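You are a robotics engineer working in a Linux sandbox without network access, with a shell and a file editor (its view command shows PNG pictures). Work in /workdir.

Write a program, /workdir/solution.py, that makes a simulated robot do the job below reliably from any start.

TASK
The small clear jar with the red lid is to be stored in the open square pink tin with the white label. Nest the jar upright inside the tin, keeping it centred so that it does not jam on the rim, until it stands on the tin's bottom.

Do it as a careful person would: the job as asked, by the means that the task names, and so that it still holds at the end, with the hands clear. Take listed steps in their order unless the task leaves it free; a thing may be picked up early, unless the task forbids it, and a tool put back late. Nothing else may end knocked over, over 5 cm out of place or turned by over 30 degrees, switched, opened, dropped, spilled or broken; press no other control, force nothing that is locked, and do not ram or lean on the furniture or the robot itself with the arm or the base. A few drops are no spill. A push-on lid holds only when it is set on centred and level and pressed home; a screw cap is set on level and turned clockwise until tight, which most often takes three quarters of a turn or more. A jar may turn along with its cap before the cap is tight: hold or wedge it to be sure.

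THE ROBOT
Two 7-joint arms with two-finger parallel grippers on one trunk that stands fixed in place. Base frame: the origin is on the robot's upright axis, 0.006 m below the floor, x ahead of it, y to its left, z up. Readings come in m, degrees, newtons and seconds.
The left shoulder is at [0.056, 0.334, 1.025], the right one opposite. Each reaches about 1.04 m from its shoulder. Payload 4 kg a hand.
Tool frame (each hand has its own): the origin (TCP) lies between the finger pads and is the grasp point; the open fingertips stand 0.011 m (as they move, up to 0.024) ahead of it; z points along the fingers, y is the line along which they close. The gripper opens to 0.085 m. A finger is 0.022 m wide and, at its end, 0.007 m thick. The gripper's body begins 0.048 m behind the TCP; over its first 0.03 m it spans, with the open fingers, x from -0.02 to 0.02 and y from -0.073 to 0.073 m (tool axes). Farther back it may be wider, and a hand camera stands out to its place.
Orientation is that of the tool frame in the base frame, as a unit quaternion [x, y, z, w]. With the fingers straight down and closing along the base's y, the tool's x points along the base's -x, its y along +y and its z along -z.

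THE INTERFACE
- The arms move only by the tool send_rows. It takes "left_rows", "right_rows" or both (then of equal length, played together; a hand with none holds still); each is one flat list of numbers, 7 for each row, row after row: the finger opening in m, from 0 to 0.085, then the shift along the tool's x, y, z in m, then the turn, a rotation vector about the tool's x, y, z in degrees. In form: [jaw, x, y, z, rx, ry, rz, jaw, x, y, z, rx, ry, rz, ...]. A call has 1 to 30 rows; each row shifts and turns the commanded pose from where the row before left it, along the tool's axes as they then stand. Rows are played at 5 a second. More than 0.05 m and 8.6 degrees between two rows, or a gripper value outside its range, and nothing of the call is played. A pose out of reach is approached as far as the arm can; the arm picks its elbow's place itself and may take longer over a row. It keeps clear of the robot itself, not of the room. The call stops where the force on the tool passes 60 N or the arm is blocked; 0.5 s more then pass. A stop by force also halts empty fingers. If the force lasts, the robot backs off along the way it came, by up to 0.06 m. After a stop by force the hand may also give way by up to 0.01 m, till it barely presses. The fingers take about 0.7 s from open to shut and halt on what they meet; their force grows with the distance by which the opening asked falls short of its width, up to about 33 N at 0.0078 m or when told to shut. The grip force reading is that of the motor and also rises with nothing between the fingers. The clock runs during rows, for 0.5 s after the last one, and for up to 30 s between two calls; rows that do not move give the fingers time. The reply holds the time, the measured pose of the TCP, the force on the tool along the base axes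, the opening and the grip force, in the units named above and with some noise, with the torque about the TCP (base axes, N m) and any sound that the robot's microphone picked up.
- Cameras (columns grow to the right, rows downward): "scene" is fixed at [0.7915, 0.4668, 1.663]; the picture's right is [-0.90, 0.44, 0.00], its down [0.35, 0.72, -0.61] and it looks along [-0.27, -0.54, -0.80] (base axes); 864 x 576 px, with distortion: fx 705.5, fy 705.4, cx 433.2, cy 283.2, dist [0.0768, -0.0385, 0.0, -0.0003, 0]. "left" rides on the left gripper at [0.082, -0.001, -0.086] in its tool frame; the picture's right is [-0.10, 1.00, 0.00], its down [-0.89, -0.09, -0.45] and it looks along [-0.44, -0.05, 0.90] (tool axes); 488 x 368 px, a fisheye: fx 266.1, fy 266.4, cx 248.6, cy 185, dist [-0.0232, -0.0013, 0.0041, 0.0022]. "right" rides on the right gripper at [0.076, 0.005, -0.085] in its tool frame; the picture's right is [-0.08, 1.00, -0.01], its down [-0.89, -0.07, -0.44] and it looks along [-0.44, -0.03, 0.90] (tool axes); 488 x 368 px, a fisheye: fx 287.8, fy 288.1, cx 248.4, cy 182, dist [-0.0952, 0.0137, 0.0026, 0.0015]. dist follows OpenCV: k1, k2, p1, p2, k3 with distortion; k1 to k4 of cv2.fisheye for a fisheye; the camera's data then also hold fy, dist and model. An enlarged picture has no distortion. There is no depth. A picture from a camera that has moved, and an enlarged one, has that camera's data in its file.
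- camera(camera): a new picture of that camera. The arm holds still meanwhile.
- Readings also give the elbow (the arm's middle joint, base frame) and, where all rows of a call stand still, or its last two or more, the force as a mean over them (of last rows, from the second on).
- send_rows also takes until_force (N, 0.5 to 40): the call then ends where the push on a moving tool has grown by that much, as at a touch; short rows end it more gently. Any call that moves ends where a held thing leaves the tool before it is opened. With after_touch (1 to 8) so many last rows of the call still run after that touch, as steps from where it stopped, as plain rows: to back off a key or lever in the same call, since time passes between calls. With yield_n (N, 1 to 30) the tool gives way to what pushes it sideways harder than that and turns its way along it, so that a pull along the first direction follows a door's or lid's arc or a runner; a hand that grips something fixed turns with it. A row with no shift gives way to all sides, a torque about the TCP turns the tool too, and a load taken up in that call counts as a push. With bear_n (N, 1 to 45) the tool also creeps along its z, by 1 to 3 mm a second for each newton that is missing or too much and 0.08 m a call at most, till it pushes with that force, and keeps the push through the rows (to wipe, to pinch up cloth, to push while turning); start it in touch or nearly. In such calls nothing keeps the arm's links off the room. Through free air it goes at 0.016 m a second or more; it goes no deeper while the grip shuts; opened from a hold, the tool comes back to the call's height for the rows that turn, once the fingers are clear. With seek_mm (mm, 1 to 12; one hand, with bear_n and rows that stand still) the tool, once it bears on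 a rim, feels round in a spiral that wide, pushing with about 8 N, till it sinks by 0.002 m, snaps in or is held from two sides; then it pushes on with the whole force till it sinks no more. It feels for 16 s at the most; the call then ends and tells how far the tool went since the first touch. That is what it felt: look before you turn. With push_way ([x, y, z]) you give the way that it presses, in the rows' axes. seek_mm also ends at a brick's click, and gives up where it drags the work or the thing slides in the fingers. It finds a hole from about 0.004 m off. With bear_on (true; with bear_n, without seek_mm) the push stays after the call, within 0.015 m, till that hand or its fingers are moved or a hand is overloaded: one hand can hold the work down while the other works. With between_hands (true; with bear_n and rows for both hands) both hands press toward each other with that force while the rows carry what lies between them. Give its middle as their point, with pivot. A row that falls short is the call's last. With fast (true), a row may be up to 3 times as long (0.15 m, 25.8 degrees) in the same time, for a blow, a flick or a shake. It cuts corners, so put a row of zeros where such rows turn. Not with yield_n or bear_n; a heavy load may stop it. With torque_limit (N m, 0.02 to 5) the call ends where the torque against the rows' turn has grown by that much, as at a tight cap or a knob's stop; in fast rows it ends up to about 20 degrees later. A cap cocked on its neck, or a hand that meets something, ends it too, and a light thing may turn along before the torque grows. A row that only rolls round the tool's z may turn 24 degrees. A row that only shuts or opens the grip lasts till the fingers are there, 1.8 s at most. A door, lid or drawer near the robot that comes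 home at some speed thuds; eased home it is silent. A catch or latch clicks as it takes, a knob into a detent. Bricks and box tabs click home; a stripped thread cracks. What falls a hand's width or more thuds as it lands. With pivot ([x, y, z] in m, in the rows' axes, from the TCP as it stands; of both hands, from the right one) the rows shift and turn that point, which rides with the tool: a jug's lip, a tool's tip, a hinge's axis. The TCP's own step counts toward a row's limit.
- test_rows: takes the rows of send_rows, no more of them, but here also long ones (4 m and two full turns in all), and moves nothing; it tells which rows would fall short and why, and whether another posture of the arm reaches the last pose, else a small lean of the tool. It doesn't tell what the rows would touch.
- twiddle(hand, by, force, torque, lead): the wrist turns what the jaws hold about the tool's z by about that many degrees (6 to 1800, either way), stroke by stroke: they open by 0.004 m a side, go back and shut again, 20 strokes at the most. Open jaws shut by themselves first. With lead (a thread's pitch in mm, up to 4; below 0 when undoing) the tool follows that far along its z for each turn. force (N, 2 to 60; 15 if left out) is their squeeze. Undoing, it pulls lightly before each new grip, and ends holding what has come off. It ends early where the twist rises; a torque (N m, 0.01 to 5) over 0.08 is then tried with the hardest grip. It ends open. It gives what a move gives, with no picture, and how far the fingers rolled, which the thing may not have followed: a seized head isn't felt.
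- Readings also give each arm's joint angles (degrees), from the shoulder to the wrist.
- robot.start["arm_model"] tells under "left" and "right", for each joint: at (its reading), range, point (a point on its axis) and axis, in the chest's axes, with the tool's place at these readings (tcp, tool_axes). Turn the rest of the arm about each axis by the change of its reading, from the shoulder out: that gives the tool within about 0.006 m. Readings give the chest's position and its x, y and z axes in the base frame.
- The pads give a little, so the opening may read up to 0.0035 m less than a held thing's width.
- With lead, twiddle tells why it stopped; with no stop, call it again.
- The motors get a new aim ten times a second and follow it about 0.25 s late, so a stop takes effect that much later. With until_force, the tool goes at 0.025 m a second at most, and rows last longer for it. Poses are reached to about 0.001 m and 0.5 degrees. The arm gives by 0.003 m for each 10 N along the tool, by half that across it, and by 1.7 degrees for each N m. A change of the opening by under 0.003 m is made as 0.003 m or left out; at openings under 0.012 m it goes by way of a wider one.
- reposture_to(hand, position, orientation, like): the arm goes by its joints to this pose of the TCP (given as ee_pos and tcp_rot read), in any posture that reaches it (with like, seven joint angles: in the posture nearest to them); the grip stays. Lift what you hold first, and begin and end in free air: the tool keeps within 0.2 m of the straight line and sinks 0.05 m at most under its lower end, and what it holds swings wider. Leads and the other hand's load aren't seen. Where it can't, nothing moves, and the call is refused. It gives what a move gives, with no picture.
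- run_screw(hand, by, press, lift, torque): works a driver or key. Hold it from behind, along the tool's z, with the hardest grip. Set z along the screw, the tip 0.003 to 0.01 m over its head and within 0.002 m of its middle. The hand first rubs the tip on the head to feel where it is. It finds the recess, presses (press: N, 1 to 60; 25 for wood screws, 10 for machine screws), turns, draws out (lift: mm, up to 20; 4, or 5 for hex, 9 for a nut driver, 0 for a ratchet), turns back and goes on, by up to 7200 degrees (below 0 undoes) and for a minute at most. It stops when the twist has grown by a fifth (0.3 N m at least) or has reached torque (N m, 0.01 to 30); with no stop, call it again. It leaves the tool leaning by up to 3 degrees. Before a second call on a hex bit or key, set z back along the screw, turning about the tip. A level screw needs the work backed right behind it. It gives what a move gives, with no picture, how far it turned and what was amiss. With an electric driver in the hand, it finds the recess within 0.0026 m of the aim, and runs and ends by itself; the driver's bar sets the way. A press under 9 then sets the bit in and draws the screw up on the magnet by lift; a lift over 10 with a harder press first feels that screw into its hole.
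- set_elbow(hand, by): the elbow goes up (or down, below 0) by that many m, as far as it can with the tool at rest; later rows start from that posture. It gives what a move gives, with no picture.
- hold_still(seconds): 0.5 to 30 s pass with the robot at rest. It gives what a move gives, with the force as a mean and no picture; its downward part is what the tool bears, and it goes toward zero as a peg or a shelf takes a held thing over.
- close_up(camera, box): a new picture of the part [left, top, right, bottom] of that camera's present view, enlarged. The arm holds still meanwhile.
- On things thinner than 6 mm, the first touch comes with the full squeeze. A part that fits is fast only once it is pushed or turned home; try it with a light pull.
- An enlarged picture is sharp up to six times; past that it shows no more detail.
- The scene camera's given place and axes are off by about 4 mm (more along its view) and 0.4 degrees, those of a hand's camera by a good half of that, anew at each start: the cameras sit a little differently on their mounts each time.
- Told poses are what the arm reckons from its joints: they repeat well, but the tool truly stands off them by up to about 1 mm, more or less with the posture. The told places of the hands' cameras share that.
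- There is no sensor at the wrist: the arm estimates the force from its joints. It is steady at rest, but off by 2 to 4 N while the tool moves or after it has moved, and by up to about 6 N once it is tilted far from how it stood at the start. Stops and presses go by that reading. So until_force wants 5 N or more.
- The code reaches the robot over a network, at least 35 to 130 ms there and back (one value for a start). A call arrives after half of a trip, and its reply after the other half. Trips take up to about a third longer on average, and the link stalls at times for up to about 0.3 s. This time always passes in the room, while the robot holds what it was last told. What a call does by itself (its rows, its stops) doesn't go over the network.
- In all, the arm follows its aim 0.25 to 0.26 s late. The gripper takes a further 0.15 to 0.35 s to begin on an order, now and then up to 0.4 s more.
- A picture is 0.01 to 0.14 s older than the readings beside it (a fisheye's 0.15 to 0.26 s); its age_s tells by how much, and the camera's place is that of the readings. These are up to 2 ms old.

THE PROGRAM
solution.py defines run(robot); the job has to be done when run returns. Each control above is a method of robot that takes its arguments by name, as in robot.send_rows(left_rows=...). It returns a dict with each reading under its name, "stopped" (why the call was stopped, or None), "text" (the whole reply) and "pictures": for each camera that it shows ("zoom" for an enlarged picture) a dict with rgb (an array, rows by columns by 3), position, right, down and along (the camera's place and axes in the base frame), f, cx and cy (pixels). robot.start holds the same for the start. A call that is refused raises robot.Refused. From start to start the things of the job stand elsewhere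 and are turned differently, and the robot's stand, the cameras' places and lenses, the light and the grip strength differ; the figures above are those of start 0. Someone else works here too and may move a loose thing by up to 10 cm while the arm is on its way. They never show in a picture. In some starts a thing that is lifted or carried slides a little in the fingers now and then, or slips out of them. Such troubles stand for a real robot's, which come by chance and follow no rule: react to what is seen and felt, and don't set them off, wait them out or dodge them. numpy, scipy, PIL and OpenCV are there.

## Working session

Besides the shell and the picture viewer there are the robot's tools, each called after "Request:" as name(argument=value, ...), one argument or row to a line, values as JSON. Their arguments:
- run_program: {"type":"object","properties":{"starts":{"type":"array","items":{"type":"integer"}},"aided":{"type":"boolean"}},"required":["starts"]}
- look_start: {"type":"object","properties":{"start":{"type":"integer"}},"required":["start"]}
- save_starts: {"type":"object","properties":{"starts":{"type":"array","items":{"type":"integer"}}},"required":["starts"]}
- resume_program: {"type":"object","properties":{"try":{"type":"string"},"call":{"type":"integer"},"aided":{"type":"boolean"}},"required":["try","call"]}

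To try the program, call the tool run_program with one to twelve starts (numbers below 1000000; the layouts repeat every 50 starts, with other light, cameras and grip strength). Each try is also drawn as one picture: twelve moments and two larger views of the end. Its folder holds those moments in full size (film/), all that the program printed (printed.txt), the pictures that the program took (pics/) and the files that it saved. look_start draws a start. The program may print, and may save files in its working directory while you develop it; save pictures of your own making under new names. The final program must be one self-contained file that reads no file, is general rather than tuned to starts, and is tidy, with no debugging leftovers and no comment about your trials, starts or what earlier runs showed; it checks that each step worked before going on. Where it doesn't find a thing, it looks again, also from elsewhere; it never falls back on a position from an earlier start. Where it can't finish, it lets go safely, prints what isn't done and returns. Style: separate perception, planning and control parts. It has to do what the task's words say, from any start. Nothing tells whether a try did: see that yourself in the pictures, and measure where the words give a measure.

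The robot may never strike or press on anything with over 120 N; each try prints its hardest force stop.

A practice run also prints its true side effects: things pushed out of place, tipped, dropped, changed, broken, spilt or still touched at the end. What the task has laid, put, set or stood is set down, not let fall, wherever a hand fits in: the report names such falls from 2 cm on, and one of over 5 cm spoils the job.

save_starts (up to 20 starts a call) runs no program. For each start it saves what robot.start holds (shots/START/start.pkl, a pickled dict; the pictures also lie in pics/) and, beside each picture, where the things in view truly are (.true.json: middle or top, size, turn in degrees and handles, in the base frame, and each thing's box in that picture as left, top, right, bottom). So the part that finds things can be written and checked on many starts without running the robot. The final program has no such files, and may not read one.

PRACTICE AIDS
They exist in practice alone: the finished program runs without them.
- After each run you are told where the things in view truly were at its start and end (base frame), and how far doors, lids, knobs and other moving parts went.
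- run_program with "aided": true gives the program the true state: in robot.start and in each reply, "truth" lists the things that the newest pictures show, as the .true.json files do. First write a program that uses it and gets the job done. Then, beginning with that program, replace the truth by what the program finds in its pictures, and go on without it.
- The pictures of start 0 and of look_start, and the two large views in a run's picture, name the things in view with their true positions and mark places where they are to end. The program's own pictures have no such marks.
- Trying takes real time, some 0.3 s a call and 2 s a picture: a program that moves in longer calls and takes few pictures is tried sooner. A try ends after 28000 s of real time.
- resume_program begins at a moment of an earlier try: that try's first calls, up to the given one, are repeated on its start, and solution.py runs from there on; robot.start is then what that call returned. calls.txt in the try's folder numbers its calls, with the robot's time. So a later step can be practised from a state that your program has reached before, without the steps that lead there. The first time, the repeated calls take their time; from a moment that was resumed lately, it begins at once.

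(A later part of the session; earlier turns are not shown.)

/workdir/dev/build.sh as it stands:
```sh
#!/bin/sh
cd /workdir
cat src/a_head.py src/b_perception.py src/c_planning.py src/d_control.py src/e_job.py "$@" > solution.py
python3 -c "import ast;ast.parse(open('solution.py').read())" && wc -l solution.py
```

```bash
cd /workdir && cat src/e_job.py
```

```text
# ---------------------------------------------------------------------------
# The job
# ---------------------------------------------------------------------------

class Setback(Exception):
    """A step did not work. The job frees its hand, looks at things anew and tries again."""


class Job:
    def __init__(self, robot):
        self.robot = robot
        self.world = World()
        self.arm, self.idle = Arm(robot, "left"), Arm(robot, "right")
        self.lean = EASY_LEAN
        self.foot = None        # middle of the jar's base in tool axes, while it is held
        self.jar_axis = None    # from the lid to the base, in tool axes
        self.aloft = False      # the held jar hangs free, neither standing nor down in the tin

    def run(self):
        patience = PATIENCE
        while True:
            try:
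                self.attempt()
                print("Done: the jar stands upright on the tin's bottom.")
                return
            except (Setback, self.robot.Refused) as setback:
                print(f"Setback: {setback}.")
                patience -= 1 if self.foot is not None else 3
                with suppress(self.robot.Refused):
                    self.free_hand()
                if patience <= 0:
                    print(f"Not done: the jar does not stand in the tin, as {setback}.")
                    return

    def attempt(self):
        world = self.world
        self.survey()
        if not world.jar_is_over_tin():
            self.choose_arm()
            self.measure_tin()
        self.measure_jar()
        if not world.jar_is_sunk():
            self.grasp()
            if not world.jar_is_over_tin():
                self.carry()
            self.enter_tin()
            self.lower()
            self.release()
        self.seat()
        self.rise()

    # Moving about

    def posts(self, arm):
        """The tall things that this arm has to go round."""
        other = self.idle if arm is self.arm else self.arm
        return [*self.world.posts(), Post(other.tcp + 0.4 * UP, 0.07, 0.04)]

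    def go(self, goal, arm=None):
        """Moves an empty hand above all the low things and round the tall ones."""
        arm = arm or self.arm
        low_things = Post(self.world.clutter_height() * UP, np.inf, 0.015)
        way = arm.planner.route(arm.pose, goal, [*self.posts(arm), low_things])
        if way is None:
            raise Setback("the hand has no clear way")
        if not arm.follow(way, TRAVEL_SPEED):
            raise Setback("the hand was held up on its way")

    def rise(self):
        """Takes the hand straight up, clear of the things."""
        rise = self.world.clutter_height() + 0.09 - self.arm.pose[2]
        if rise > 0:
            self.arm.move(raised(self.arm.pose, rise), LIFT_SPEED)

    def untwist(self, arm):
        """A twisted arm would run into the end of a joint, so it is drawn in and straightened out."""
        if arm.is_twisted():
            self.go(arm.planner.drawn_in(arm.direction, arm.pose[3]), arm)
            with suppress(self.robot.Refused):
                arm.untwist()

    def vantage(self, target, distance, heading):
        return self.arm.planner.vantage(target, distance, heading, self.lean, self.posts(self.arm))

    def plan(self, step):
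        """The poses of a planner's step, for where the things now stand."""
        cost, poses = step(self.world.jar, self.world.tin, self.lean, self.posts(self.arm))
        if cost >= IMPOSSIBLE:
            raise Setback("the hand cannot get at the things as they stand")
        return poses

    # Finding and measuring

    def scene(self):
        return View(self.robot.camera(camera="scene")["pictures"]["scene"])

    def survey(self):
        """Finds the things roughly, from further places if need be."""
        for lookout in [None, *LOOKOUTS]:
            if lookout:
                target = np.array([*lookout, self.world.counter])
                self.ready_arms([target])
                self.go(self.vantage(target, 0.5, bearing(target - self.arm.planner.shoulder)))
            missing = self.world.survey([self.scene(), self.arm.look(), self.idle.look()])
            if not missing:
                return
        raise Setback(f"no upright {' and no '.join(missing)} is to be seen")

    def choose_arm(self):
        world = self.world
        plans = {arm: arm.planner.lean(world.jar, world.tin, world.posts()) for arm in (self.arm, self.idle)}
        if plans[self.idle][0] < plans[self.arm][0]:
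            self.arm, self.idle = self.idle, self.arm
        self.lean = plans[self.arm][1]
        self.ready_arms([world.jar.top, world.tin.top])

    def ready_arms(self, targets):
        """Parks the idle arm away from the targets and gives the working one a plain posture."""
        parking = self.idle.planner.parking(self.robot.start["pictures"]["scene"]["position"], targets)
        try:
            self.go(parking, self.idle)
        except Setback:
            self.untwist(self.idle)
            self.go(parking, self.idle)
        self.untwist(self.arm)

    def watch(self, name, vantage):
        """Measures a thing from vantage(), going after it if it was moved: (camera place, Thing)."""
        for _ in range(4):
            expected = self.world.things[name]
            self.go(vantage())
            view = self.arm.look()
            self.world.add_views([view])
            rough = self.world.spot(name, view) or self.world.spot(name, self.scene())
            if rough is None:
                break
            if level_distance(rough.top, expected.top) < 0.03:
                exact = self.fit(name, view, rough)
                if exact:
                    self.world.things[name] = exact
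                    return view.position, exact
        self.world.forget(name)
        raise Setback(f"the {name} is not where it seemed to be")

    def fit(self, name, view, rough):
        """The thing placed exactly in an enlarged part of the hand's view; or None."""
        box = view.box_around(rough.top, 0.06)
        return box and FITS[name](self.arm.look_closely(box), rough)

    def measure(self, name, vantage):
        """Two looks from different distances give a thing's place and its size."""
        for _ in range(3):
            thing = triangulate([self.watch(name, partial(vantage, distance)) for distance in (FAR, NEAR)])
            if thing:
                self.world.note_measured(name, thing)
                return
        self.world.forget(name)
        raise Setback(f"two looks at the {name} disagree")

    def measure_tin(self):
        def vantage(distance):
            poses = self.arm.planner.nesting(world.jar, world.tin, self.lean, self.posts(self.arm))[1]
            return self.vantage(world.tin.top, distance, poses[0, 3])

        world = self.world
        self.measure("tin", vantage)

    def measure_jar(self):
        """Ends with the hand over the lid, ready to take it, unless the jar is down in the tin."""
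        def vantage(distance):
            if world.jar_is_sunk():
                return self.vantage(world.tin.top, distance, self.arm.pose[3])
            self.lean = self.arm.planner.lean(world.jar, world.tin, self.posts(self.arm))[1]
            if distance == NEAR:
                return self.plan(self.arm.planner.grasp)[0]
            poses = self.arm.planner.grasp(world.jar, world.tin, self.lean, self.posts(self.arm))[1]
            return self.vantage(world.jar.top, distance, poses[0, 3])

        world = self.world
        self.measure("jar", vantage)

    def check_tin(self, view):
        """Makes sure that the view does not show the tin at another place."""
        tin = self.world.seen("tin", view)
        if tin and level_distance(tin.top, self.world.tin.top) > 0.035:
            self.world.things["tin"] = tin
            raise Setback("the tin has been moved")

    def lid_at(self, top):
        """The lid as the hand sees it from close by, about at this place."""
        lid = self.fit("jar", self.arm.look(), replace(self.world.jar, top=top))
        if lid is None or np.linalg.norm(lid.top - top) > PINCH_DEPTH:
            raise Setback("the lid is not where it belongs at the fingers")
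        return lid

    def find_foot(self):
        """The held jar may have slid in the fingers. Returns by how much."""
        before = self.foot
        self.foot = self.arm.to_tool(self.lid_at(self.arm.to_base(before - self.jar_axis)).top) + self.jar_axis
        return np.linalg.norm(self.foot - before)

    # Handling the jar

    def holds_lid(self):
        return abs(self.arm.opening - 2 * LID_RADIUS * self.world.jar.scale) < 0.005

    def check_grip(self):
        if not self.holds_lid():
            raise Setback("the jar is not in the fingers")

    def take_along(self, poses, speed):
        arrived = self.arm.follow(poses, speed)
        self.check_grip()
        if not arrived:
            raise Setback("the hand was held up with the jar")

    def grasp(self):
        arm, jar = self.arm, self.world.jar
        for gap in (PINCH_DEPTH + 0.005, 0.0):
            if not arm.feel(raised(grasp_poses(jar, arm.pose[3], self.lean)[1], gap), FEEL_SPEED):
                raise Setback("the fingers did not get round the lid")
            jar = self.lid_at(jar.top)
        arm.move(arm.pose + [*jar.top - arm.to_base(pinch_point(self.lean)), 0, 0], FEEL_SPEED)
        arm.set_jaw(0.0)
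        self.jar_axis = -jar.scale * JAR_HEIGHT * UP @ arm.axes
        self.foot = pinch_point(self.lean) + self.jar_axis
        self.aloft = False
        self.check_grip()

    def carry(self):
        """Takes the jar low over the counter to beside the tin, then up and over its mouth."""
        arm, world = self.arm, self.world
        over = self.plan(arm.planner.nesting)[0]
        lifted = raised(arm.pose, max(world.counter + CARRY_HEIGHT - arm.to_base(self.foot)[2], 0.01))
        way = arm.planner.carry(lifted, over, world.tin, self.posts(arm), world.hazards())
        if way is None:
            raise Setback("the jar has no clear way to the tin")
        self.check_tin(self.scene())
        self.take_along([lifted], LIFT_SPEED)
        self.aloft = True
        self.take_along(way, CARRY_SPEED)
        self.check_tin(self.scene())
        if self.find_foot() > PINCH_DEPTH / 2:
            raise Setback("the jar has slid too far in the fingers")
        over = pose_at(self.foot, world.tin.top + RIM_GAP * UP, *over[3:])
        self.take_along([raised(arm.pose, over[2] - arm.pose[2])], CARRY_SPEED)
        self.take_along([over], CARRY_SPEED)
        self.check_tin(self.scene())

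    def depth(self):
        """How far the held jar's base is below the tin's rim."""
        return self.world.tin.top[2] - self.arm.to_base(self.foot)[2]

    def enter_tin(self):
        """Gets the jar's base through the tin's neck, where it passes only upright and at certain turns."""
        arm = self.arm
        self.find_foot()
        sag = arm.to_base(self.foot) - arm.pose[:3] - tool_axes(arm.pose) @ self.foot
        mouth, heading, lean = self.world.tin.top - sag, *arm.pose[3:]
        for twist in TWISTS:
            passes = partial(self.passes_neck, mouth, heading + twist)
            if passes(lean) or (not self.aloft and self.rock(passes, lean)):
                return
        raise Setback("the jar catches on the tin's rim")

    def passes_neck(self, mouth, heading, lean):
        """Eases the jar off what it touches, turns it like this and feels down into the mouth."""
        arm = self.arm
        clear = mouth - max(-0.006, self.depth() - 0.004) * UP
        self.take_along([pose_at(self.foot, clear, *arm.pose[3:])], FEEL_SPEED)
        self.take_along([pose_at(self.foot, clear, heading, lean)], FEEL_SPEED)
        passed = arm.feel(raised(arm.pose, self.depth() - NECK_END), CREEP_SPEED, [TOUCH_FORCE])
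        self.check_grip()
        if not passed:
            self.find_foot()
        self.aloft = self.depth() < NECK_START
        return passed

    def rock(self, passes, lean):
        """A jar that wedges in the neck hangs askew. It is leant the way that lets it deeper."""
        step = ROCK
        for _ in range(ROCKS):
            before, lean = self.depth(), lean + step
            if passes(lean):
                return True
            if self.depth() < before:
                step = -step
        return False

    def lower(self):
        """Lowers the jar until the fingers meet the tin's corners."""
        def fingers_at(height):
            return raised(arm.pose, self.world.tin.top[2] + height - arm.to_base(fingertip(TIP_ON_LID))[2])

        arm = self.arm
        went_down = arm.feel(fingers_at(0.004), FEEL_SPEED, [TOUCH_FORCE, TOUCH_FORCE, PUSH_FORCE])
        self.check_grip()
        if not went_down:
            raise Setback("the jar sticks on its way down")
        met_nothing = arm.feel(fingers_at(-0.018), CREEP_SPEED, [TOUCH_FORCE])
        self.check_grip()
        if met_nothing:
            raise Setback("the fingers did not meet the tin")

    def release(self):
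        """Opens just enough to free the lid, so that the fingers do not wedge in the tin."""
        self.world.jar_left_at(self.arm.to_base(self.foot))
        self.foot = None
        self.arm.set_jaw(min(self.arm.opening + RELEASE_GAP, JAW_OPEN))
        self.arm.move(raised(self.arm.pose, 0.06), LIFT_SPEED)
        self.arm.set_jaw(JAW_OPEN)

    def seat(self):
        """Makes sure that the jar is down: by sight, or else by a push with the fingertips."""
        arm, world = self.arm, self.world
        self.go(self.vantage(world.tin.top, NEAR, arm.pose[3]))
        view = arm.look()
        lid = self.fit("jar", view, world.jar)
        if lid is None:
            raise Setback("the lid is not to be seen in the tin")
        world.things["jar"] = lid
        rim = self.fit("tin", view, replace(world.tin, top=np.array([*lid.top[:2], world.tin.top[2]])))
        if not (rim and world.jar_is_sunk()):
            raise Setback("the jar is not down in the tin")
        if world.jar.top[2] < world.nested_height() + 0.003:
            return
        tip = fingertip(TIP_WHEN_SHUT)
        over = pose_at(tip, world.jar.top + 0.015 * UP, *arm.pose[3:])
        arm.set_jaw(0.0)
        self.go(raised(over, 0.03))
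        arm.move(over, LIFT_SPEED)
        arm.feel(raised(over, world.nested_height() - world.jar.top[2] - 0.023), CREEP_SPEED, [PUSH_FORCE])
        reached = arm.to_base(tip)[2]
        if reached > world.nested_height() + 0.004:
            raise Setback("the jar sticks above the tin's bottom")

    def free_hand(self):
        """Sets a held jar down, on bare counter if it hangs free, and lifts the open hand."""
        arm, world = self.arm, self.world
        if self.foot is not None:
            if self.holds_lid() and self.aloft:
                lifted = raised(arm.pose, RIM_GAP)
                drop = arm.to_base(self.foot)[2] + RIM_GAP - world.counter
                spot = arm.planner.resting(lifted, drop, world.tin, self.posts(arm), world.hazards())
                arm.follow([lifted, spot], LIFT_SPEED)
            if self.holds_lid():
                arm.feel(raised(arm.pose, world.counter - 0.008 - arm.to_base(self.foot)[2]), FEEL_SPEED)
            self.release()
        self.rise()
        arm.set_jaw(JAW_OPEN)


def run(robot):
    Job(robot).run()
```

```bash
cd /workdir && sh dev/build.sh dev/spy.py && cat dev/spy.py | head -120
```

```text
1302 solution.py


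# ---- development logging ----
import pickle, time, traceback
np.set_printoptions(precision=1, suppress=True, linewidth=200)
import builtins
TRACE = open('trace.txt', 'w'); OUT = []
def print(*a, **k):
    builtins.print(*a, **k, file=TRACE, flush=True)
    line = ' '.join(map(str, a))
    if line.startswith(('Done', 'Not done')) or '**' in line: OUT.append(line.strip()[:70])
    if line.startswith('Setback'):
        j = JOB[0]; OUT.append(f"{NOW[0]:.0f}s {STEP[-1] if STEP else ''}:{line[9:45]}" + (f" h={1000*(j.arm.to_base(j.foot)[2]-j.world.counter):.0f} r={1000*level_distance(j.arm.to_base(j.foot), j.world.tin.top):.0f}" if j.foot is not None else '')); STEP.clear()
STEP = []; HELD = []
K = {}; LOG = []; NOW = [0.0]; LAST = {}
def top_of(n):
    t = K[{'jar': 'trim jar', 'tin': 'tea tin'}[n]]; return np.array([*t['centre'][:2], t['foot_top_z'][1]])
class Spy:
    def __init__(s, r):
        s.r = r; s.start = r.start; s.Refused = r.Refused; s.note(r.start); s.st = r.start
    def note(s, rep):
        NOW[0] = rep.get('t', NOW[0])
        for t in rep.get('truth') or []:
            o = K.get(t['name'])
            if o and 'centre' in t and t['name'] != 'enamel mug' and (t['name'] != 'trim jar' or not HELD) and np.linalg.norm(np.subtract(o['centre'], t['centre'])) > 0.004:
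                print(f"   ** t={NOW[0]} {t['name']} moved {1000*np.subtract(t['centre'], o['centre'])} since t={LAST[t['name']]}")
            K[t['name']] = t; LAST[t['name']] = NOW[0]
    def __getattr__(s, n):
        def call(**k):
            rep = getattr(s.r, n)(**k); s.note(rep)
            if rep.get('pictures'): LOG.append((n, k, rep, {a: b for a, b in s.st.items() if a not in ('pictures', 'truth')}, dict(K)))
            else: s.st = rep
            if JOB[0] and JOB[0].foot is not None: HELD.append(1)
            if n == 'send_rows':
                h = 'left' if 'left_rows' in k else 'right'
                extra = [l.split(';')[0].replace('the force on the tool changed by as much as was asked', 'force') for l in rep['text'].split('\n') if not l.startswith(('t:', 'left_', 'right_', 'chest', 'left joints', 'right joints'))]
                if extra: print(f"   t={NOW[0]} F={rep[h+'_contact_force']} o={rep[h+'_opening']}", ' | '.join(extra)[:200])
            return rep
        return call
def traced(name, after=None):
    old = getattr(Job, name)
    def new(self, *a, **k):
        STEP.append(name); r = old(self, *a, **k); STEP.pop()
        try: print(f"t={NOW[0]} {name}", after(self, r, *a) if after and (K or name in ('choose_arm',)) else '')
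        except Exception as e: print(name, 'trace failed', repr(e))
        return r
    setattr(Job, name, new)
def err(n, t): return f"{n} err {1000*(t.top-top_of(n))} s={t.scale:.4f}" + (f" yaw {wrap(t.yaw/DEG-K['tea tin']['yaw'],90):.1f}" if n == 'tin' else f" tilt {K['trim jar']['tilt']}")
traced('survey', lambda j, r: err('jar', j.world.jar) + ' ' + err('tin', j.world.tin) + f" flask {j.world.flask is not None and 100*j.world.flask[:2]} {K.get('flask cup', {}).get('centre')}")
traced('choose_arm', lambda j, r: f"{j.arm.hand} lean {j.lean/DEG:.0f} park {j.idle.pose[3]/DEG:.0f}")
traced('fit', lambda j, r, n, *a: err(n, r) if r else 'FAILED')
traced('measure', lambda j, r, n, *a: err(n, j.world.things[n]) + f" cam {j.arm.camera_score:.2f} {1000*j.arm.camera_shift}")
traced('find_foot', lambda j, r: f"off {1000*Rotation.from_rotvec([0,-j.lean,0]).inv().apply(j.foot-j.jar_axis-pinch_point(j.lean))} lean {j.lean/DEG:.0f} o={j.arm.opening} g={j.arm.reading[j.arm.hand+'_grasp_force']} q={j.arm.reading[j.arm.hand+'_joint angles']}")
traced('untwist', lambda j, r, a: f'{a.hand} {a.joints/DEG} {a.pose[3]/DEG:.0f}')
traced('grasp'); traced('carry'); traced('release')
traced('enter_tin', lambda j, r: f"depth {1000*j.depth():.1f} offdiag {wrap(j.arm.pose[3]/DEG-K['tea tin']['yaw']-45,90):.0f}")
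def fall(j, r):
    j.arm.look()
    return f"depth {1000*j.depth():.1f} FALL {1000*(K['trim jar']['foot_top_z'][0]-K['tea tin']['foot_top_z'][0]-0.004):.0f}"
traced('lower', fall)
traced('seat', lambda j, r: f"over nested {1000*(j.world.jar.top[2]-j.world.nested_height()):.1f}")
_feel = Arm.feel
def feel(self, *a, **k):
    r = _feel(self, *a, **k)
    if JOB[0].foot is not None and not r:
        d = JOB[0].depth(); self.robot.camera(camera=self.hand); J, T = K['trim jar'], K['tea tin']
        R = Rotation.from_rotvec(-self.pose[3]*UP); w = JOB[0].world
        print(f"      felt at depth {1000*d:.1f} true {1000*(T['centre'][2]+.0565-J['centre'][2]+.0475):.0f} off {R.apply(1000*np.subtract(J['centre'], T['centre']))[:2]} jar-hand {R.apply(1000*(J['centre']-self.to_base(JOB[0].foot)))[:2]} tin-est {R.apply(1000*(T['centre']-w.tin.top))[:2]} tilt {J['tilt']} {T.get('tilt')} relyaw {(J['yaw']-T['yaw'])%18:.0f} tinyaw {T['yaw']} head {self.pose[3]/DEG:.1f} lean {self.pose[4]/DEG:.1f}")
    return r
Arm.feel = feel
JOB = [None]
_aim = Arm._aim_at_reading
def aim(self, h):
    if hasattr(self, 'pose') and not self.reading.get('stopped'): print(f"      re-aim, tracking error {1000*(self.tcp-self.pose[:3])} q={self.joints/DEG}")
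    _aim(self, h)
Arm._aim_at_reading = aim
_carry = Planner.carry
def carry(self, start, over, tin, posts, hz):
    way = _carry(self, start, over, tin, posts, hz); w = JOB[0].world
    c = (w.jar.top+w.tin.top)/2; st = np.arange(-.36, .36, .003); plane = np.stack(np.broadcast_arrays(c[0]-st[:, None], c[1]-st, w.counter), axis=-1)
    im = w.views[0].sample(w.views[0].rgb, plane)[..., ::-1]*0.7; im[..., 2] += 50*hz(plane); im = im.clip(0, 255).astype(np.uint8).copy()
    px = lambda p: (int((c[1]-p[1]+.36)/.003), int((c[0]-p[0]+.36)/.003))
    if way is not None: cv2.polylines(im, [np.array([px(p) for p in (start, *way, over)])], False, (0, 255, 255), 1); cv2.circle(im, px(way[-1]), 11, (0, 255, 255))
    cv2.imwrite(f'map{int(NOW[0]):04d}.png', im); return way
Planner.carry = carry
def run(robot):
    t0 = time.process_time()
    try:
        JOB[0] = Job(Spy(robot)); JOB[0].run()
    finally:
        pickle.dump(LOG, open('log.pkl', 'wb')); builtins.print(' | '.join(OUT))
```

Request:
run_program(
  starts=[152,161,200,203,206,209,212,215,218,221,224,227],
  aided=true,
)

```text
start 152: the program ran to its end; ended at 78 s after 63 calls; force stops 0; side effects: none; picture: runs/026_start152/film.png
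truly, at the start (base frame, m): trim jar middle [0.582, 0.175, 0.85], turned -136.0 degrees; tea tin middle [0.76, -0.158, 0.859], turned 44.0 degrees; flask cup middle [0.738, 0.118, 1.034], turned 54.0 degrees; vacuum flask middle [0.738, 0.118, 0.929], turned 54.0 degrees
truly, at the end (base frame, m): trim jar middle [0.76, -0.158, 0.854], turned 179.0 degrees; tea tin middle [0.76, -0.158, 0.859], turned 43.0 degrees; sponge middle [0.697, -0.062, 0.819]; flask cup middle [0.738, 0.118, 1.034], turned 54.0 degrees; vacuum flask middle [0.738, 0.118, 0.929], turned 54.0 degrees; lid middle [0.945, -0.103, 0.811], turned 101.0 degrees; teaspoon middle [0.882, -0.333, 0.81], turned 6.0 degrees; tap spout middle [0.529, 0.783, 1.133], turned to 0.0 degrees (shut 0.0, open 60.0); enamel mug middle [1.013, 0.121, 0.842], turned 132.0 degrees
truly, parts that move: tap spout turns from 0 (shut) to 60 (open) degrees: 0 at the start, 0 to 0 on the way, 0 at the end
Done: the jar stands upright on the tin's bottom.

start 161: the program ran to its end; ended at 143 s after 127 calls; force stops 0; side effects: none; picture: runs/026_start161/film.png
truly, at the start (base frame, m): trim jar middle [0.768, 0.194, 0.845], turned -149.0 degrees; tea tin middle [0.751, -0.095, 0.854], turned -60.0 degrees
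truly, at the end (base frame, m): trim jar middle [0.752, -0.096, 0.849], turned -178.0 degrees; tea tin middle [0.752, -0.096, 0.854], turned -61.0 degrees; sponge middle [0.731, 0.074, 0.814]; flask cup middle [0.93, 0.081, 1.03], turned -2.0 degrees; vacuum flask middle [0.93, 0.081, 0.924], turned -2.0 degrees; teaspoon middle [0.759, -0.332, 0.805], turned 51.0 degrees; lid middle [0.888, -0.262, 0.807], turned 31.0 degrees; enamel mug middle [1.092, -0.019, 0.838], turned 46.0 degrees
50s carry:the jar is not in the fingers. h=44 r=233 | Done: the jar stands upright on the tin's bottom.

start 200: the program ran to its end; ended at 98 s after 95 calls; force stops 0; side effects: none; picture: runs/026_start200/film.png
truly, at the start (base frame, m): trim jar middle [0.713, 0.137, 0.854], turned 152.0 degrees; tea tin middle [0.798, -0.077, 0.863], turned -159.0 degrees
truly, at the end (base frame, m): trim jar middle [0.796, -0.08, 0.858], turned 138.0 degrees; tea tin middle [0.796, -0.08, 0.863], turned -158.0 degrees; sponge middle [0.728, 0.029, 0.822]; teaspoon middle [0.712, -0.271, 0.813], turned 52.0 degrees; flask cup middle [0.945, 0.16, 1.038], turned -33.0 degrees; vacuum flask middle [0.945, 0.16, 0.933], turned -33.0 degrees; lid middle [0.89, -0.226, 0.815], turned 56.0 degrees; enamel mug middle [1.082, -0.161, 0.846], turned 156.0 degrees; enamel mug middle [1.104, 0.163, 0.846], turned -23.0 degrees
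truly, parts that move: kettle lid turns from 0 (shut) to 82 (open) degrees: -0 at the start, -0 to -0 on the way, -0 at the end
78s lower:the jar is not in the fingers. h=45 r=2 | Done: the jar stands upright on the tin's bottom.

start 203: the program ran to its end; ended at 84 s after 70 calls; force stops 0; side effects: none; picture: runs/026_start203/film.png
truly, at the start (base frame, m): trim jar middle [0.692, 0.193, 0.85], turned -54.0 degrees; tea tin middle [0.852, 0.003, 0.859], turned -101.0 degrees; sponge middle [0.697, 0.021, 0.819]
truly, at the end (base frame, m): trim jar middle [0.851, 0.002, 0.854], turned -56.0 degrees; tea tin middle [0.851, 0.003, 0.859], turned -101.0 degrees; sponge middle [0.697, 0.021, 0.819]; lid middle [0.936, -0.221, 0.812], turned 52.0 degrees; flask cup middle [0.965, 0.213, 1.035], turned 36.0 degrees; vacuum flask middle [0.965, 0.213, 0.929], turned 36.0 degrees; enamel mug middle [1.075, 0.009, 0.843], turned 10.0 degrees; enamel mug middle [1.061, -0.173, 0.843], turned 105.0 degrees; teaspoon middle [0.702, -0.329, 0.81], turned 18.0 degrees; enamel mug middle [1.099, 0.162, 0.843], turned 9.0 degrees
Done: the jar stands upright on the tin's bottom.

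start 206: the program ran to its end; ended at 106 s after 98 calls; force stops 0; side effects: none; picture: runs/026_start206/film.png
truly, at the start (base frame, m): trim jar middle [0.732, 0.268, 0.851], turned -97.0 degrees; tea tin middle [0.871, 0.015, 0.86], turned -163.0 degrees
truly, at the end (base frame, m): trim jar middle [0.872, 0.015, 0.855], turned -118.0 degrees; tea tin middle [0.872, 0.015, 0.86], turned -162.0 degrees; sponge middle [0.738, 0.129, 0.819]; flask cup middle [0.974, 0.253, 1.035], turned -3.0 degrees; vacuum flask middle [0.974, 0.253, 0.93], turned -3.0 degrees; lid middle [0.946, -0.15, 0.812], turned -19.0 degrees; enamel mug middle [1.066, 0.14, 0.843], turned 84.0 degrees; teaspoon middle [0.832, -0.313, 0.81], turned 66.0 degrees; enamel mug middle [1.101, 0.263, 0.843], turned -27.0 degrees; enamel mug middle [1.18, 0.031, 0.843], turned 74.0 degrees
** t=33.6 trim jar moved [78.  7.  0.] since t=30.7 | 35s grasp:the lid is not where it belongs at t | Done: the jar stands upright on the tin's bottom.

start 209: the program ran to its end; ended at 83 s after 70 calls; force stops 0; side effects: none; picture: runs/026_start209/film.png
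truly, at the start (base frame, m): trim jar middle [0.679, 0.316, 0.843], turned -173.0 degrees; tea tin middle [0.715, -0.132, 0.852], turned 144.0 degrees
truly, at the end (base frame, m): trim jar middle [0.716, -0.133, 0.847], turned 155.0 degrees; tea tin middle [0.716, -0.133, 0.852], turned 146.0 degrees; teaspoon middle [0.817, -0.237, 0.803], turned 54.0 degrees; lid middle [0.931, -0.119, 0.805], turned -30.0 degrees; sponge middle [0.712, 0.149, 0.812]
truly, parts that move: kettle lid turns from 0 (shut) to 82 (open) degrees: -0 at the start, -0 to -0 on the way, -0 at the end; lunch box lid turns from 0 (shut) to 105 (open) degrees: -0 at the start, -0 to -0 on the way, -0 at the end; kettle switch turns from 0 (shut) to 14 (open) degrees: 0 at the start, 0 to 0 on the way, 0 at the end
Done: the jar stands upright on the tin's bottom.

start 212: the program ran to its end; ended at 168 s after 156 calls; force stops 0; side effects: jar tipped; picture: runs/026_start212/film.png
truly, at the start (base frame, m): trim jar middle [0.725, 0.236, 0.84], turned 69.0 degrees; tea tin middle [0.736, -0.204, 0.849], turned 99.0 degrees
truly, at the end (base frame, m): trim jar middle [0.808, 0.138, 0.827], turned 49.0 degrees; tea tin middle [0.736, -0.204, 0.849], turned 99.0 degrees
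truly, parts that move: lunch box lid turns from 0 (shut) to 105 (open) degrees: -0 at the start, -0 to -0 on the way, -0 at the end; kettle lid turns from 0 (shut) to 82 (open) degrees: -0 at the start, -0 to -0 on the way, -0 at the end; kettle switch turns from 0 (shut) to 14 (open) degrees: 0 at the start, 0 to 0 on the way, 0 at the end
48s carry:the jar is not in the fingers. h=45 r=341 | 72s measure:the jar is not where it seemed to be | 92s measure:the jar is not where it seemed to be | 124s measure:the hand was held up on its way. | 132s untwist:the hand was held up on its way. | 140s untwist:the hand was held up on its way. | 157s measure:the hand was held up on its way. | 167s untwist:the hand was held up on its way. | Not done: the jar does not stand in the tin, as the hand was held up o

start 215: the program ran to its end; ended at 269 s after 247 calls; force stops 0; side effects: none; picture: runs/026_start215/film.png
truly, at the start (base frame, m): trim jar middle [0.526, 0.116, 0.84], turned 44.0 degrees; tea tin middle [0.815, -0.111, 0.849], turned -101.0 degrees; flask cup middle [0.666, 0.346, 1.025], turned 25.0 degrees; vacuum flask middle [0.666, 0.346, 0.919], turned 25.0 degrees
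truly, at the end (base frame, m): trim jar middle [0.817, -0.104, 0.844], turned 35.0 degrees; tea tin middle [0.816, -0.104, 0.849], turned -100.0 degrees; sponge middle [0.719, 0.127, 0.809]; teaspoon middle [0.926, -0.121, 0.8], turned 51.0 degrees; lid middle [0.948, 0.025, 0.802], turned -9.0 degrees; flask cup middle [0.666, 0.346, 1.025], turned 25.0 degrees; vacuum flask middle [0.666, 0.346, 0.919], turned 25.0 degrees; enamel mug middle [1.051, 0.235, 0.833], turned 131.0 degrees
truly, parts that move: tap spout turns from 0 (shut) to 60 (open) degrees: 0 at the start, 0 to 0 on the way, 0 at the end; kettle lid turns from 0 (shut) to 82 (open) degrees: -0 at the start, -0 to -0 on the way, -0 at the end; kettle switch turns from 0 (shut) to 14 (open) degrees: 0 at the start, 0 to 0 on the way, 0 at the end; lunch box lid turns from 0 (shut) to 105 (open) degrees: -0 at the start, -0 to -0 on the way, -0 at the end
47s carry:the jar is not in the fingers. h=45 r=192 | 90s find_foot:the lid is not where it belongs at t h=46 r=97 | 130s carry:the jar is not in the fingers. h=46 r=100 | ** t=232.6 tea tin moved [-1.  4.  0.] since t=229.1 | ** t=240.3 tea tin moved [0. 0. 6.] since t=239.0 | ** t=241.1 tea tin moved [ 0.  0. -6.] since t=240.3 | Done: the jar stands upright on the tin's bottom.

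start 218: the program ran to its end; ended at 143 s after 127 calls; force stops 0; side effects: none; picture: runs/026_start218/film.png
truly, at the start (base frame, m): trim jar middle [0.864, 0.249, 0.85], turned -90.0 degrees; tea tin middle [0.812, -0.096, 0.859], turned -42.0 degrees
truly, at the end (base frame, m): trim jar middle [0.812, -0.097, 0.854], turned -88.0 degrees; tea tin middle [0.812, -0.097, 0.859], turned -44.0 degrees; sponge middle [0.791, 0.07, 0.818]; teaspoon middle [0.806, -0.297, 0.809], turned -40.0 degrees; lid middle [0.998, -0.18, 0.811], turned -20.0 degrees; flask cup middle [1.0, 0.187, 1.034], turned 30.0 degrees; vacuum flask middle [1.0, 0.187, 0.929], turned 30.0 degrees; enamel mug middle [1.114, 0.013, 0.842], turned 125.0 degrees
52s carry:the jar is not in the fingers. h=45 r=219 | Done: the jar stands upright on the tin's bottom.

start 221: the program ran to its end; ended at 230 s after 216 calls; force stops 0; side effects: jar tipped; picture: runs/026_start221/film.png
truly, at the start (base frame, m): trim jar middle [0.362, 0.159, 0.854], turned -139.0 degrees; tea tin middle [0.49, -0.162, 0.863], turned 140.0 degrees; flask cup middle [0.518, 0.089, 1.038], turned -12.0 degrees; vacuum flask middle [0.518, 0.089, 0.933], turned -12.0 degrees; sponge middle [0.414, 0.025, 0.823]; teaspoon middle [0.386, -0.344, 0.814], turned -8.0 degrees
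truly, at the end (base frame, m): trim jar middle [0.34, 0.153, 0.841], turned -157.0 degrees; tea tin middle [0.49, -0.162, 0.863], turned 140.0 degrees; flask cup middle [0.518, 0.089, 1.038], turned -12.0 degrees; vacuum flask middle [0.518, 0.089, 0.933], turned -12.0 degrees; lid middle [0.57, -0.319, 0.815], turned -49.0 degrees; sponge middle [0.419, 0.016, 0.823]; teaspoon middle [0.386, -0.344, 0.814], turned -8.0 degrees
truly, parts that move: kettle lid turns from 0 (shut) to 82 (open) degrees: -0 at the start, -0 to -0 on the way, -0 at the end
46s carry:the jar is not in the fingers. h=45 r=346 | ** t=92.3 sponge moved [ 5. -9.  0.] since t=88.6 | 92s carry:the jar is not in the fingers. h=45 r=190 | 116s measure:the jar is not where it seemed to be | 134s measure:the jar is not where it seemed to be | 153s measure:the jar is not where it seemed to be | 178s measure:the jar is not where it seemed to be | 196s measure:the jar is not where it seemed to be | 228s survey:no upright jar is to be seen. | Not done: the jar does not stand in the tin, as no upright jar is to b

start 224: the program ran to its end; ended at 106 s after 98 calls; force stops 0; side effects: none; picture: runs/026_start224/film.png
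truly, at the start (base frame, m): trim jar middle [0.485, 0.125, 0.839], turned -97.0 degrees; tea tin middle [0.498, -0.123, 0.848], turned 109.0 degrees; flask cup middle [0.646, 0.223, 1.023], turned 4.0 degrees; vacuum flask middle [0.646, 0.223, 0.918], turned 4.0 degrees; sponge middle [0.55, -0.001, 0.807]
truly, at the end (base frame, m): trim jar middle [0.503, -0.128, 0.843], turned -99.0 degrees; tea tin middle [0.503, -0.128, 0.848], turned 109.0 degrees; sponge middle [0.55, -0.001, 0.807]; teaspoon middle [0.608, -0.216, 0.798], turned -18.0 degrees; lid middle [0.734, -0.132, 0.8], turned 48.0 degrees; flask cup middle [0.646, 0.223, 1.023], turned 4.0 degrees; vacuum flask middle [0.646, 0.223, 0.918], turned 4.0 degrees; lunch box lid middle [0.59, -0.497, 0.858], turned to -0.0 degrees (shut 0.0, open 105.0)
truly, parts that move: lunch box lid turns from 0 (shut) to 105 (open) degrees: -0 at the start, -0 to -0 on the way, -0 at the end
** t=79.3 tea tin moved [ 5. -3.  0.] since t=76.4 | Done: the jar stands upright on the tin's bottom.

start 227: the program ran to its end; ended at 148 s after 135 calls; force stops 0; side effects: none; picture: runs/026_start227/film.png
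truly, at the start (base frame, m): trim jar middle [0.698, 0.197, 0.844], turned 164.0 degrees; tea tin middle [0.75, -0.027, 0.853], turned -31.0 degrees
truly, at the end (base frame, m): trim jar middle [0.805, -0.053, 0.848], turned 140.0 degrees; tea tin middle [0.805, -0.053, 0.853], turned -31.0 degrees; flask cup middle [0.881, 0.136, 1.028], turned 23.0 degrees; vacuum flask middle [0.881, 0.136, 0.923], turned 23.0 degrees; sponge middle [0.766, 0.12, 0.812]; lid middle [0.942, -0.198, 0.805], turned -48.0 degrees; teaspoon middle [0.786, -0.359, 0.803], turned -29.0 degrees
** t=22.5 tea tin moved [ 23. -10.   0.] since t=20.1 | ** t=23.6 tea tin moved [ 33. -15.   0.] since t=22.5 | 58s carry:the jar is not in the fingers. h=46 r=148 | Done: the jar stands upright on the tin's bottom.
```

```bash
cd /workdir && ls runs/026_start212 runs/026_start221; cat runs/026_start212/trace.txt | cut -c1-220; echo; cat runs/026_start221/trace.txt | cut -c1-220
```

```text
runs/026_start212:
calls.txt
film
film.png
log.pkl
map0042.png
pics
printed.txt
solution.py
trace.txt

runs/026_start221:
calls.txt
film
film.png
log.pkl
map0042.png
map0085.png
pics
printed.txt
solution.py
trace.txt
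t=2.7 survey jar err [-22.5 -19.8   7. ] s=1.0000 tilt 0 tin err [-22.5 -13.    7. ] s=1.0000 yaw -3.0 flask [93.  20.8] None
t=12.7 untwist right [ 28.9   6.7  -6.1  70.6   0.7 102.7 145.1] 180
t=12.7 choose_arm right lean 36 park 55
t=18.5 fit tin err [-0.8 -0.9  0.1] s=1.0000 yaw 0.4
t=21.9 fit tin err [-0.2 -0.9 -0.6] s=1.0000 yaw 0.4
t=21.9 measure tin err [-0.1 -0.7 -1.3] s=1.0043 yaw 0.4 cam 0.81 [-1.4  0.7 -2. ]
t=29.2 fit jar err [-0.2 -0.8 -0.9] s=1.0000 tilt 0
t=32.5 fit jar err [-0.1 -1.  -0.3] s=1.0000 tilt 0
t=32.5 measure jar err [-0.2 -1.   0.1] s=0.9975 tilt 0 cam 0.81 [-1.4  0.7 -2. ]
t=36.5 fit jar err [ 0.  -1.1 -0.1] s=0.9975 tilt 0
t=39.7 fit jar err [ 0.1 -1.2  0.1] s=0.9975 tilt 0
t=42.5 grasp 
   t=47.9 F=[1.8, -0.4, 0.6] o=0.0024 stopped in row 5 (right hand): the held thing left the tool
Setback: the jar is not in the fingers.
t=53.6 release 
t=57.9 survey jar err [-55.1  -2.3  23.1] s=0.9975 tilt 90 tin err [-12.6  -4.2  -1.3] s=1.0043 yaw -3.0 flask [93.  20.8] [0.949, 0.213, 1.025]
t=59.5 untwist right [ 51.1  51.9  35.7  54.9 -30.4  38.2   3.9] 25
t=59.5 choose_arm right lean 36 park 55
t=64.1 fit tin err [-0.3 -0.7 -1.4] s=1.0043 yaw 0.4
t=67.5 fit tin err [ 0.3 -0.7 -1.1] s=1.0043 yaw 0.4
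t=67.5 measure tin err [ 0.  -0.8 -0.8] s=1.0027 yaw 0.4 cam 0.81 [-1.4  0.7 -2. ]
Setback: the jar is not where it seemed to be.
t=76.4 survey jar err [ 178.7 -236.3   51.9] s=1.0000 tilt 90 tin err [-15.5  -5.8  -0.8] s=1.0027 yaw 3.0 flask [93.  20.8] [0.949, 0.213, 1.025]
t=78.1 untwist right [ 48.6  36.2  30.3  63.2 -27.2  49.9  16.4] 34
t=78.1 choose_arm right lean 57 park 55
t=82.8 fit tin err [-0.7 -0.1 -0.1] s=1.0027 yaw 0.6
t=87.8 fit tin err [-0.  -0.7 -0.7] s=1.0027 yaw 0.5
t=87.8 measure tin err [ 0.2 -0.4 -1.2] s=1.0066 yaw 0.5 cam 0.81 [-1.4  0.7 -2. ]
Setback: the jar is not where it seemed to be.
t=102.3 untwist right [  94.    23.5  120.8   83.1  158.6 -108.  -143.6] 14
t=107.6 survey jar err [ 110.5 -265.7   51.1] s=1.0000 tilt 90 tin err [-12.8  -4.4  -1.2] s=1.0066 yaw -3.0 flask [93.  20.8] [0.949, 0.213, 1.025]
t=111.6 untwist right [ 121.2   28.9  124.5   83.4  154.2 -111.6 -135.6] 48
t=111.6 choose_arm right lean 45 park 55
t=116.5 fit tin err [-0.1 -0.2 -1.9] s=1.0066 yaw 0.6
t=119.8 fit tin err [ 0.1 -0.5 -1.7] s=1.0066 yaw 0.4
t=119.8 measure tin err [-0.1 -0.7 -1.2] s=1.0039 yaw 0.4 cam 0.81 [-1.4  0.7 -2. ]
   t=122.5 F=[1.8, 0.8, 2.9] o=0.0852 right hand out of reach, approached as far as the arm can: row 5 (row 5: joint 1, 5 at its end (1 is at the shoulder)
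      re-aim, tracking error [-20.2 -21.2 -25.1] q=[ 175.3  -31.4  163.5   78.7  174.5  -27.  -161.2]
Setback: the hand was held up on its way.
t=127.0 survey jar err [ 110.5 -265.7   51.1] s=1.0000 tilt 90 tin err [-12.6  -4.2  -1.2] s=1.0039 yaw -3.0 flask [93.8 20.8] [0.949, 0.213, 1.025]
   t=131.2 F=[-0.4, 2.5, 1.2] o=0.0852 right hand out of reach, approached as far as the arm can: row 10 (row 10: joint 1, 5 at its end (1 is at the shoulder)
      re-aim, tracking error [169.6  36.9 -52.1] q=[ 173.    -7.2  166.3   84.3  175.9  -70.8 -164.9]
Setback: the hand was held up on its way.
t=135.7 survey jar err [ 110.5 -265.7   51.1] s=1.0000 tilt 90 tin err [-13.1  -4.7  -1.2] s=1.0039 yaw -3.0 flask [93.8 20.8] [0.949, 0.213, 1.025]
   t=138.7 F=[2.4, 1.0, 1.9] o=0.0852 right hand out of reach, approached as far as the arm can: row 4 (row 4: joint 1, 5 at its end (1 is at the shoulder)
      re-aim, tracking error [ 64.6  12.4 -19.9] q=[ 166.3    0.1  162.7   83.5  175.5  -89.3 -163.1]
Setback: the hand was held up on its way.
t=143.2 survey jar err [ 110.5 -265.7   51.1] s=1.0000 tilt 90 tin err [-13.6  -5.2  -1.2] s=1.0039 yaw -3.0 flask [93.  20.8] [0.949, 0.213, 1.025]
t=146.7 untwist right [ 119.8    8.9  124.8   82.9  172.3 -102.  -155.7] 21
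t=146.7 choose_arm right lean 45 park 55
t=150.2 fit tin err [-0.3 -0.7 -1. ] s=1.0039 yaw 0.5
t=153.7 fit tin err [-0.3 -0.4 -1. ] s=1.0039 yaw 0.5
t=153.7 measure tin err [-0.3 -0.5 -1. ] s=1.0036 yaw 0.5 cam 0.81 [-1.4  0.7 -2. ]
   t=156.3 F=[2.2, 0.5, 0.6] o=0.0852 right hand out of reach, approached as far as the arm can: row 5 (row 5: joint 1, 5 at its end (1 is at the shoulder)
      re-aim, tracking error [-20.9 -20.8 -24.6] q=[ 175.3  -31.3  163.4   78.6  175.   -27.4 -161.6]
Setback: the hand was held up on its way.
t=160.8 survey jar err [ 110.5 -265.7   51.1] s=1.0000 tilt 90 tin err [-12.8  -5.5  -1. ] s=1.0036 yaw -3.0 flask [93.8 20.8] [0.949, 0.213, 1.025]
   t=165.7 F=[1.5, 1.2, 0.7] o=0.0852 right hand out of reach, approached as far as the arm can: row 13 (row 13: joint 1, 5 at its end (1 is at the shoulder)
      re-aim, tracking error [ 64.7  14.2 -20.7] q=[ 166.4    0.   162.7   83.7  175.3  -89.1 -163. ]
Setback: the hand was held up on its way.
Not done: the jar does not stand in the tin, as the hand was held up on its way.

t=2.9 survey jar err [ 1.3 -1.8 -6. ] s=1.0000 tilt 0 tin err [-9.  -2.5 -6. ] s=1.0000 yaw -2.0 flask [51.4  8.8] [0.518, 0.089, 1.038]
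t=13.0 untwist right [ 29.3   5.8  -4.9  72.9   0.5 101.4 146. ] 180
t=13.0 choose_arm right lean 24 park 55
t=20.1 fit tin err [ 0.   1.1 -0.2] s=1.0000 yaw 0.4
t=23.7 fit tin err [-0.3  0.5  0.6] s=1.0000 yaw 0.4
t=23.7 measure tin err [-0.3  0.6  1.6] s=0.9948 yaw 0.4 cam 0.73 [-0.1 -0.5 -2.9]
t=28.0 fit jar err [-1.5  1.3  0.3] s=1.0000 tilt 0
t=31.6 fit jar err [-1.1  0.8  0.7] s=1.0000 tilt 0
t=31.6 measure jar err [-1.2  0.9  1.1] s=0.9975 tilt 0 cam 0.73 [-0.1 -0.5 -2.9]
t=35.8 fit jar err [-1.   0.6  1. ] s=0.9975 tilt 0
t=39.2 fit jar err [-1.   0.5  0.8] s=0.9975 tilt 0
t=42.7 grasp 
   t=46.3 F=[2.6, -1.7, 0.7] o=0.0452 stopped in row 4 (right hand): the held thing left the tool
Setback: the jar is not in the fingers.
t=51.8 release 
t=56.4 survey jar err [-0.9  0.9  1.3] s=0.9975 tilt 0 tin err [-6.8  3.1  1.6] s=0.9948 yaw -2.0 flask [52.2  8.8] [0.518, 0.089, 1.038]
t=58.2 untwist right [ 45.1  23.5 -19.   90.   12.1  44.2  -9.1] 59
t=58.2 choose_arm right lean 24 park 55
t=62.5 fit tin err [-0.2  1.3  1.3] s=0.9948 yaw 0.4
t=66.1 fit tin err [0.  0.5 1.7] s=0.9948 yaw 0.3
t=66.1 measure tin err [-0.1  0.7  1.8] s=0.9939 yaw 0.3 cam 0.73 [-0.1 -0.5 -2.9]
t=71.1 fit jar err [-1.3  0.1  1.4] s=0.9975 tilt 0
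t=74.7 fit jar err [-0.7 -0.1  1. ] s=0.9975 tilt 0
t=74.7 measure jar err [-0.9 -0.1  0.6] s=0.9997 tilt 0 cam 0.73 [-0.1 -0.5 -2.9]
t=78.8 fit jar err [-0.5 -0.3  0.5] s=0.9997 tilt 0
t=82.3 fit jar err [-0.9 -0.4  0.4] s=0.9997 tilt 0
t=85.3 grasp 
   ** t=92.3 sponge moved [ 5. -9.  0.] since t=88.6
   t=92.3 F=[0.2, -0.6, 0.8] o=0.0 stopped in row 16 (right hand): the held thing left the tool
Setback: the jar is not in the fingers.
t=98.2 release 
t=102.9 survey jar err [  63.5 -145.    13.6] s=0.9997 tilt 90 tin err [-6.6  3.2  1.8] s=0.9939 yaw -2.0 flask [51.4  9.6] [0.518, 0.089, 1.038]
t=104.6 untwist right [ 71.8  17.6  18.3  98.   18.8  54.4 -70.3] -6
t=104.6 choose_arm right lean 27 park 55
t=108.3 fit tin err [-0.3  1.2  2.1] s=0.9939 yaw 0.5
t=111.9 fit tin err [0.1 0.6 1.8] s=0.9939 yaw 0.3
t=111.9 measure tin err [0.1 0.8 1.2] s=0.9972 yaw 0.3 cam 0.73 [-0.1 -0.5 -2.9]
Setback: the jar is not where it seemed to be.
t=120.1 survey jar err [ 349.3 -330.1   44.5] s=1.0000 tilt 90 tin err [-6.4  1.8  1.2] s=0.9972 yaw -2.0 flask [51.4  8.8] [0.518, 0.089, 1.038]
t=121.9 untwist right [ 71.3  -6.2  24.3 106.7   4.1  51.8  -3.2] 45
t=121.9 choose_arm right lean 24 park 55
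t=126.2 fit tin err [-0.2  1.   0.8] s=0.9972 yaw 0.4
t=130.0 fit tin err [-0.   0.7  1.3] s=0.9972 yaw 0.4
t=130.0 measure tin err [-0.1  0.8  1.6] s=0.9951 yaw 0.4 cam 0.73 [-0.1 -0.5 -2.9]
Setback: the jar is not where it seemed to be.
t=138.6 survey jar err [-19.9  88.5  15.2] s=1.0000 tilt 90 tin err [-6.6  3.3  1.6] s=0.9951 yaw -2.0 flask [52.2  8.8] [0.518, 0.089, 1.038]
t=140.4 untwist right [ 33.   21.5  31.1  69.3 -15.2  68.2  10.6] 14
t=140.4 choose_arm right lean 24 park 55
t=143.5 fit tin err [0.  0.9 1.5] s=0.9951 yaw 0.4
t=147.2 fit tin err [-0.   0.7  1.5] s=0.9951 yaw 0.3
t=147.2 measure tin err [0.  0.8 1.2] s=0.9964 yaw 0.3 cam 0.73 [-0.1 -0.5 -2.9]
Setback: the jar is not where it seemed to be.
t=158.9 untwist right [69.6 17.9  6.4 77.4 -3.2 60.8  3.1] 66
t=164.1 survey jar err [ 393.1 -302.3   44.6] s=1.0000 tilt 90 tin err [-7.   2.8  1.2] s=0.9964 yaw -2.0 flask [52.2  8.8] [0.518, 0.089, 1.038]
t=165.8 untwist right [53.8 25.8 14.  52.4 -8.8 75.3  5.4] 48
t=165.8 choose_arm right lean 24 park 55
t=170.1 fit tin err [-0.2  1.1  1. ] s=0.9964 yaw 0.4
t=173.7 fit tin err [-0.   0.6  1.2] s=0.9964 yaw 0.4
t=173.7 measure tin err [-0.1  0.7  1.2] s=0.9961 yaw 0.4 cam 0.73 [-0.1 -0.5 -2.9]
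Setback: the jar is not where it seemed to be.
t=182.5 survey jar err [ 341.4 -208.    44.7] s=1.0000 tilt 90 tin err [-6.6  3.2  1.2] s=0.9961 yaw -2.0 flask [52.2  8.8] [0.518, 0.089, 1.038]
t=184.2 untwist right [ 27.8  29.   25.8  56.7 -16.3  73.    9.4] 15
t=184.2 choose_arm right lean 24 park 55
t=187.8 fit tin err [-0.1  1.2  1. ] s=0.9961 yaw 0.4
t=191.4 fit tin err [-0.2  0.6  1.5] s=0.9961 yaw 0.3
t=191.4 measure tin err [-0.2  0.8  1.9] s=0.9940 yaw 0.3 cam 0.73 [-0.1 -0.5 -2.9]
Setback: the jar is not where it seemed to be.
t=201.9 untwist right [ 36.5  25.8  22.9  61.4 -12.9  70.4   8.2] 24
t=209.2 untwist right [55.  26.2 16.3 51.6 -9.8 76.2  5.8] 48
t=216.3 untwist right [ 42.8  34.1  17.   50.  -14.   58.4   7.2] 36
t=223.8 untwist right [ 27.   24.7  24.1  54.9 -14.   75.1   8. ] 15
Setback: no upright jar is to be seen.
Not done: the jar does not stand in the tin, as no upright jar is to be seen.
```

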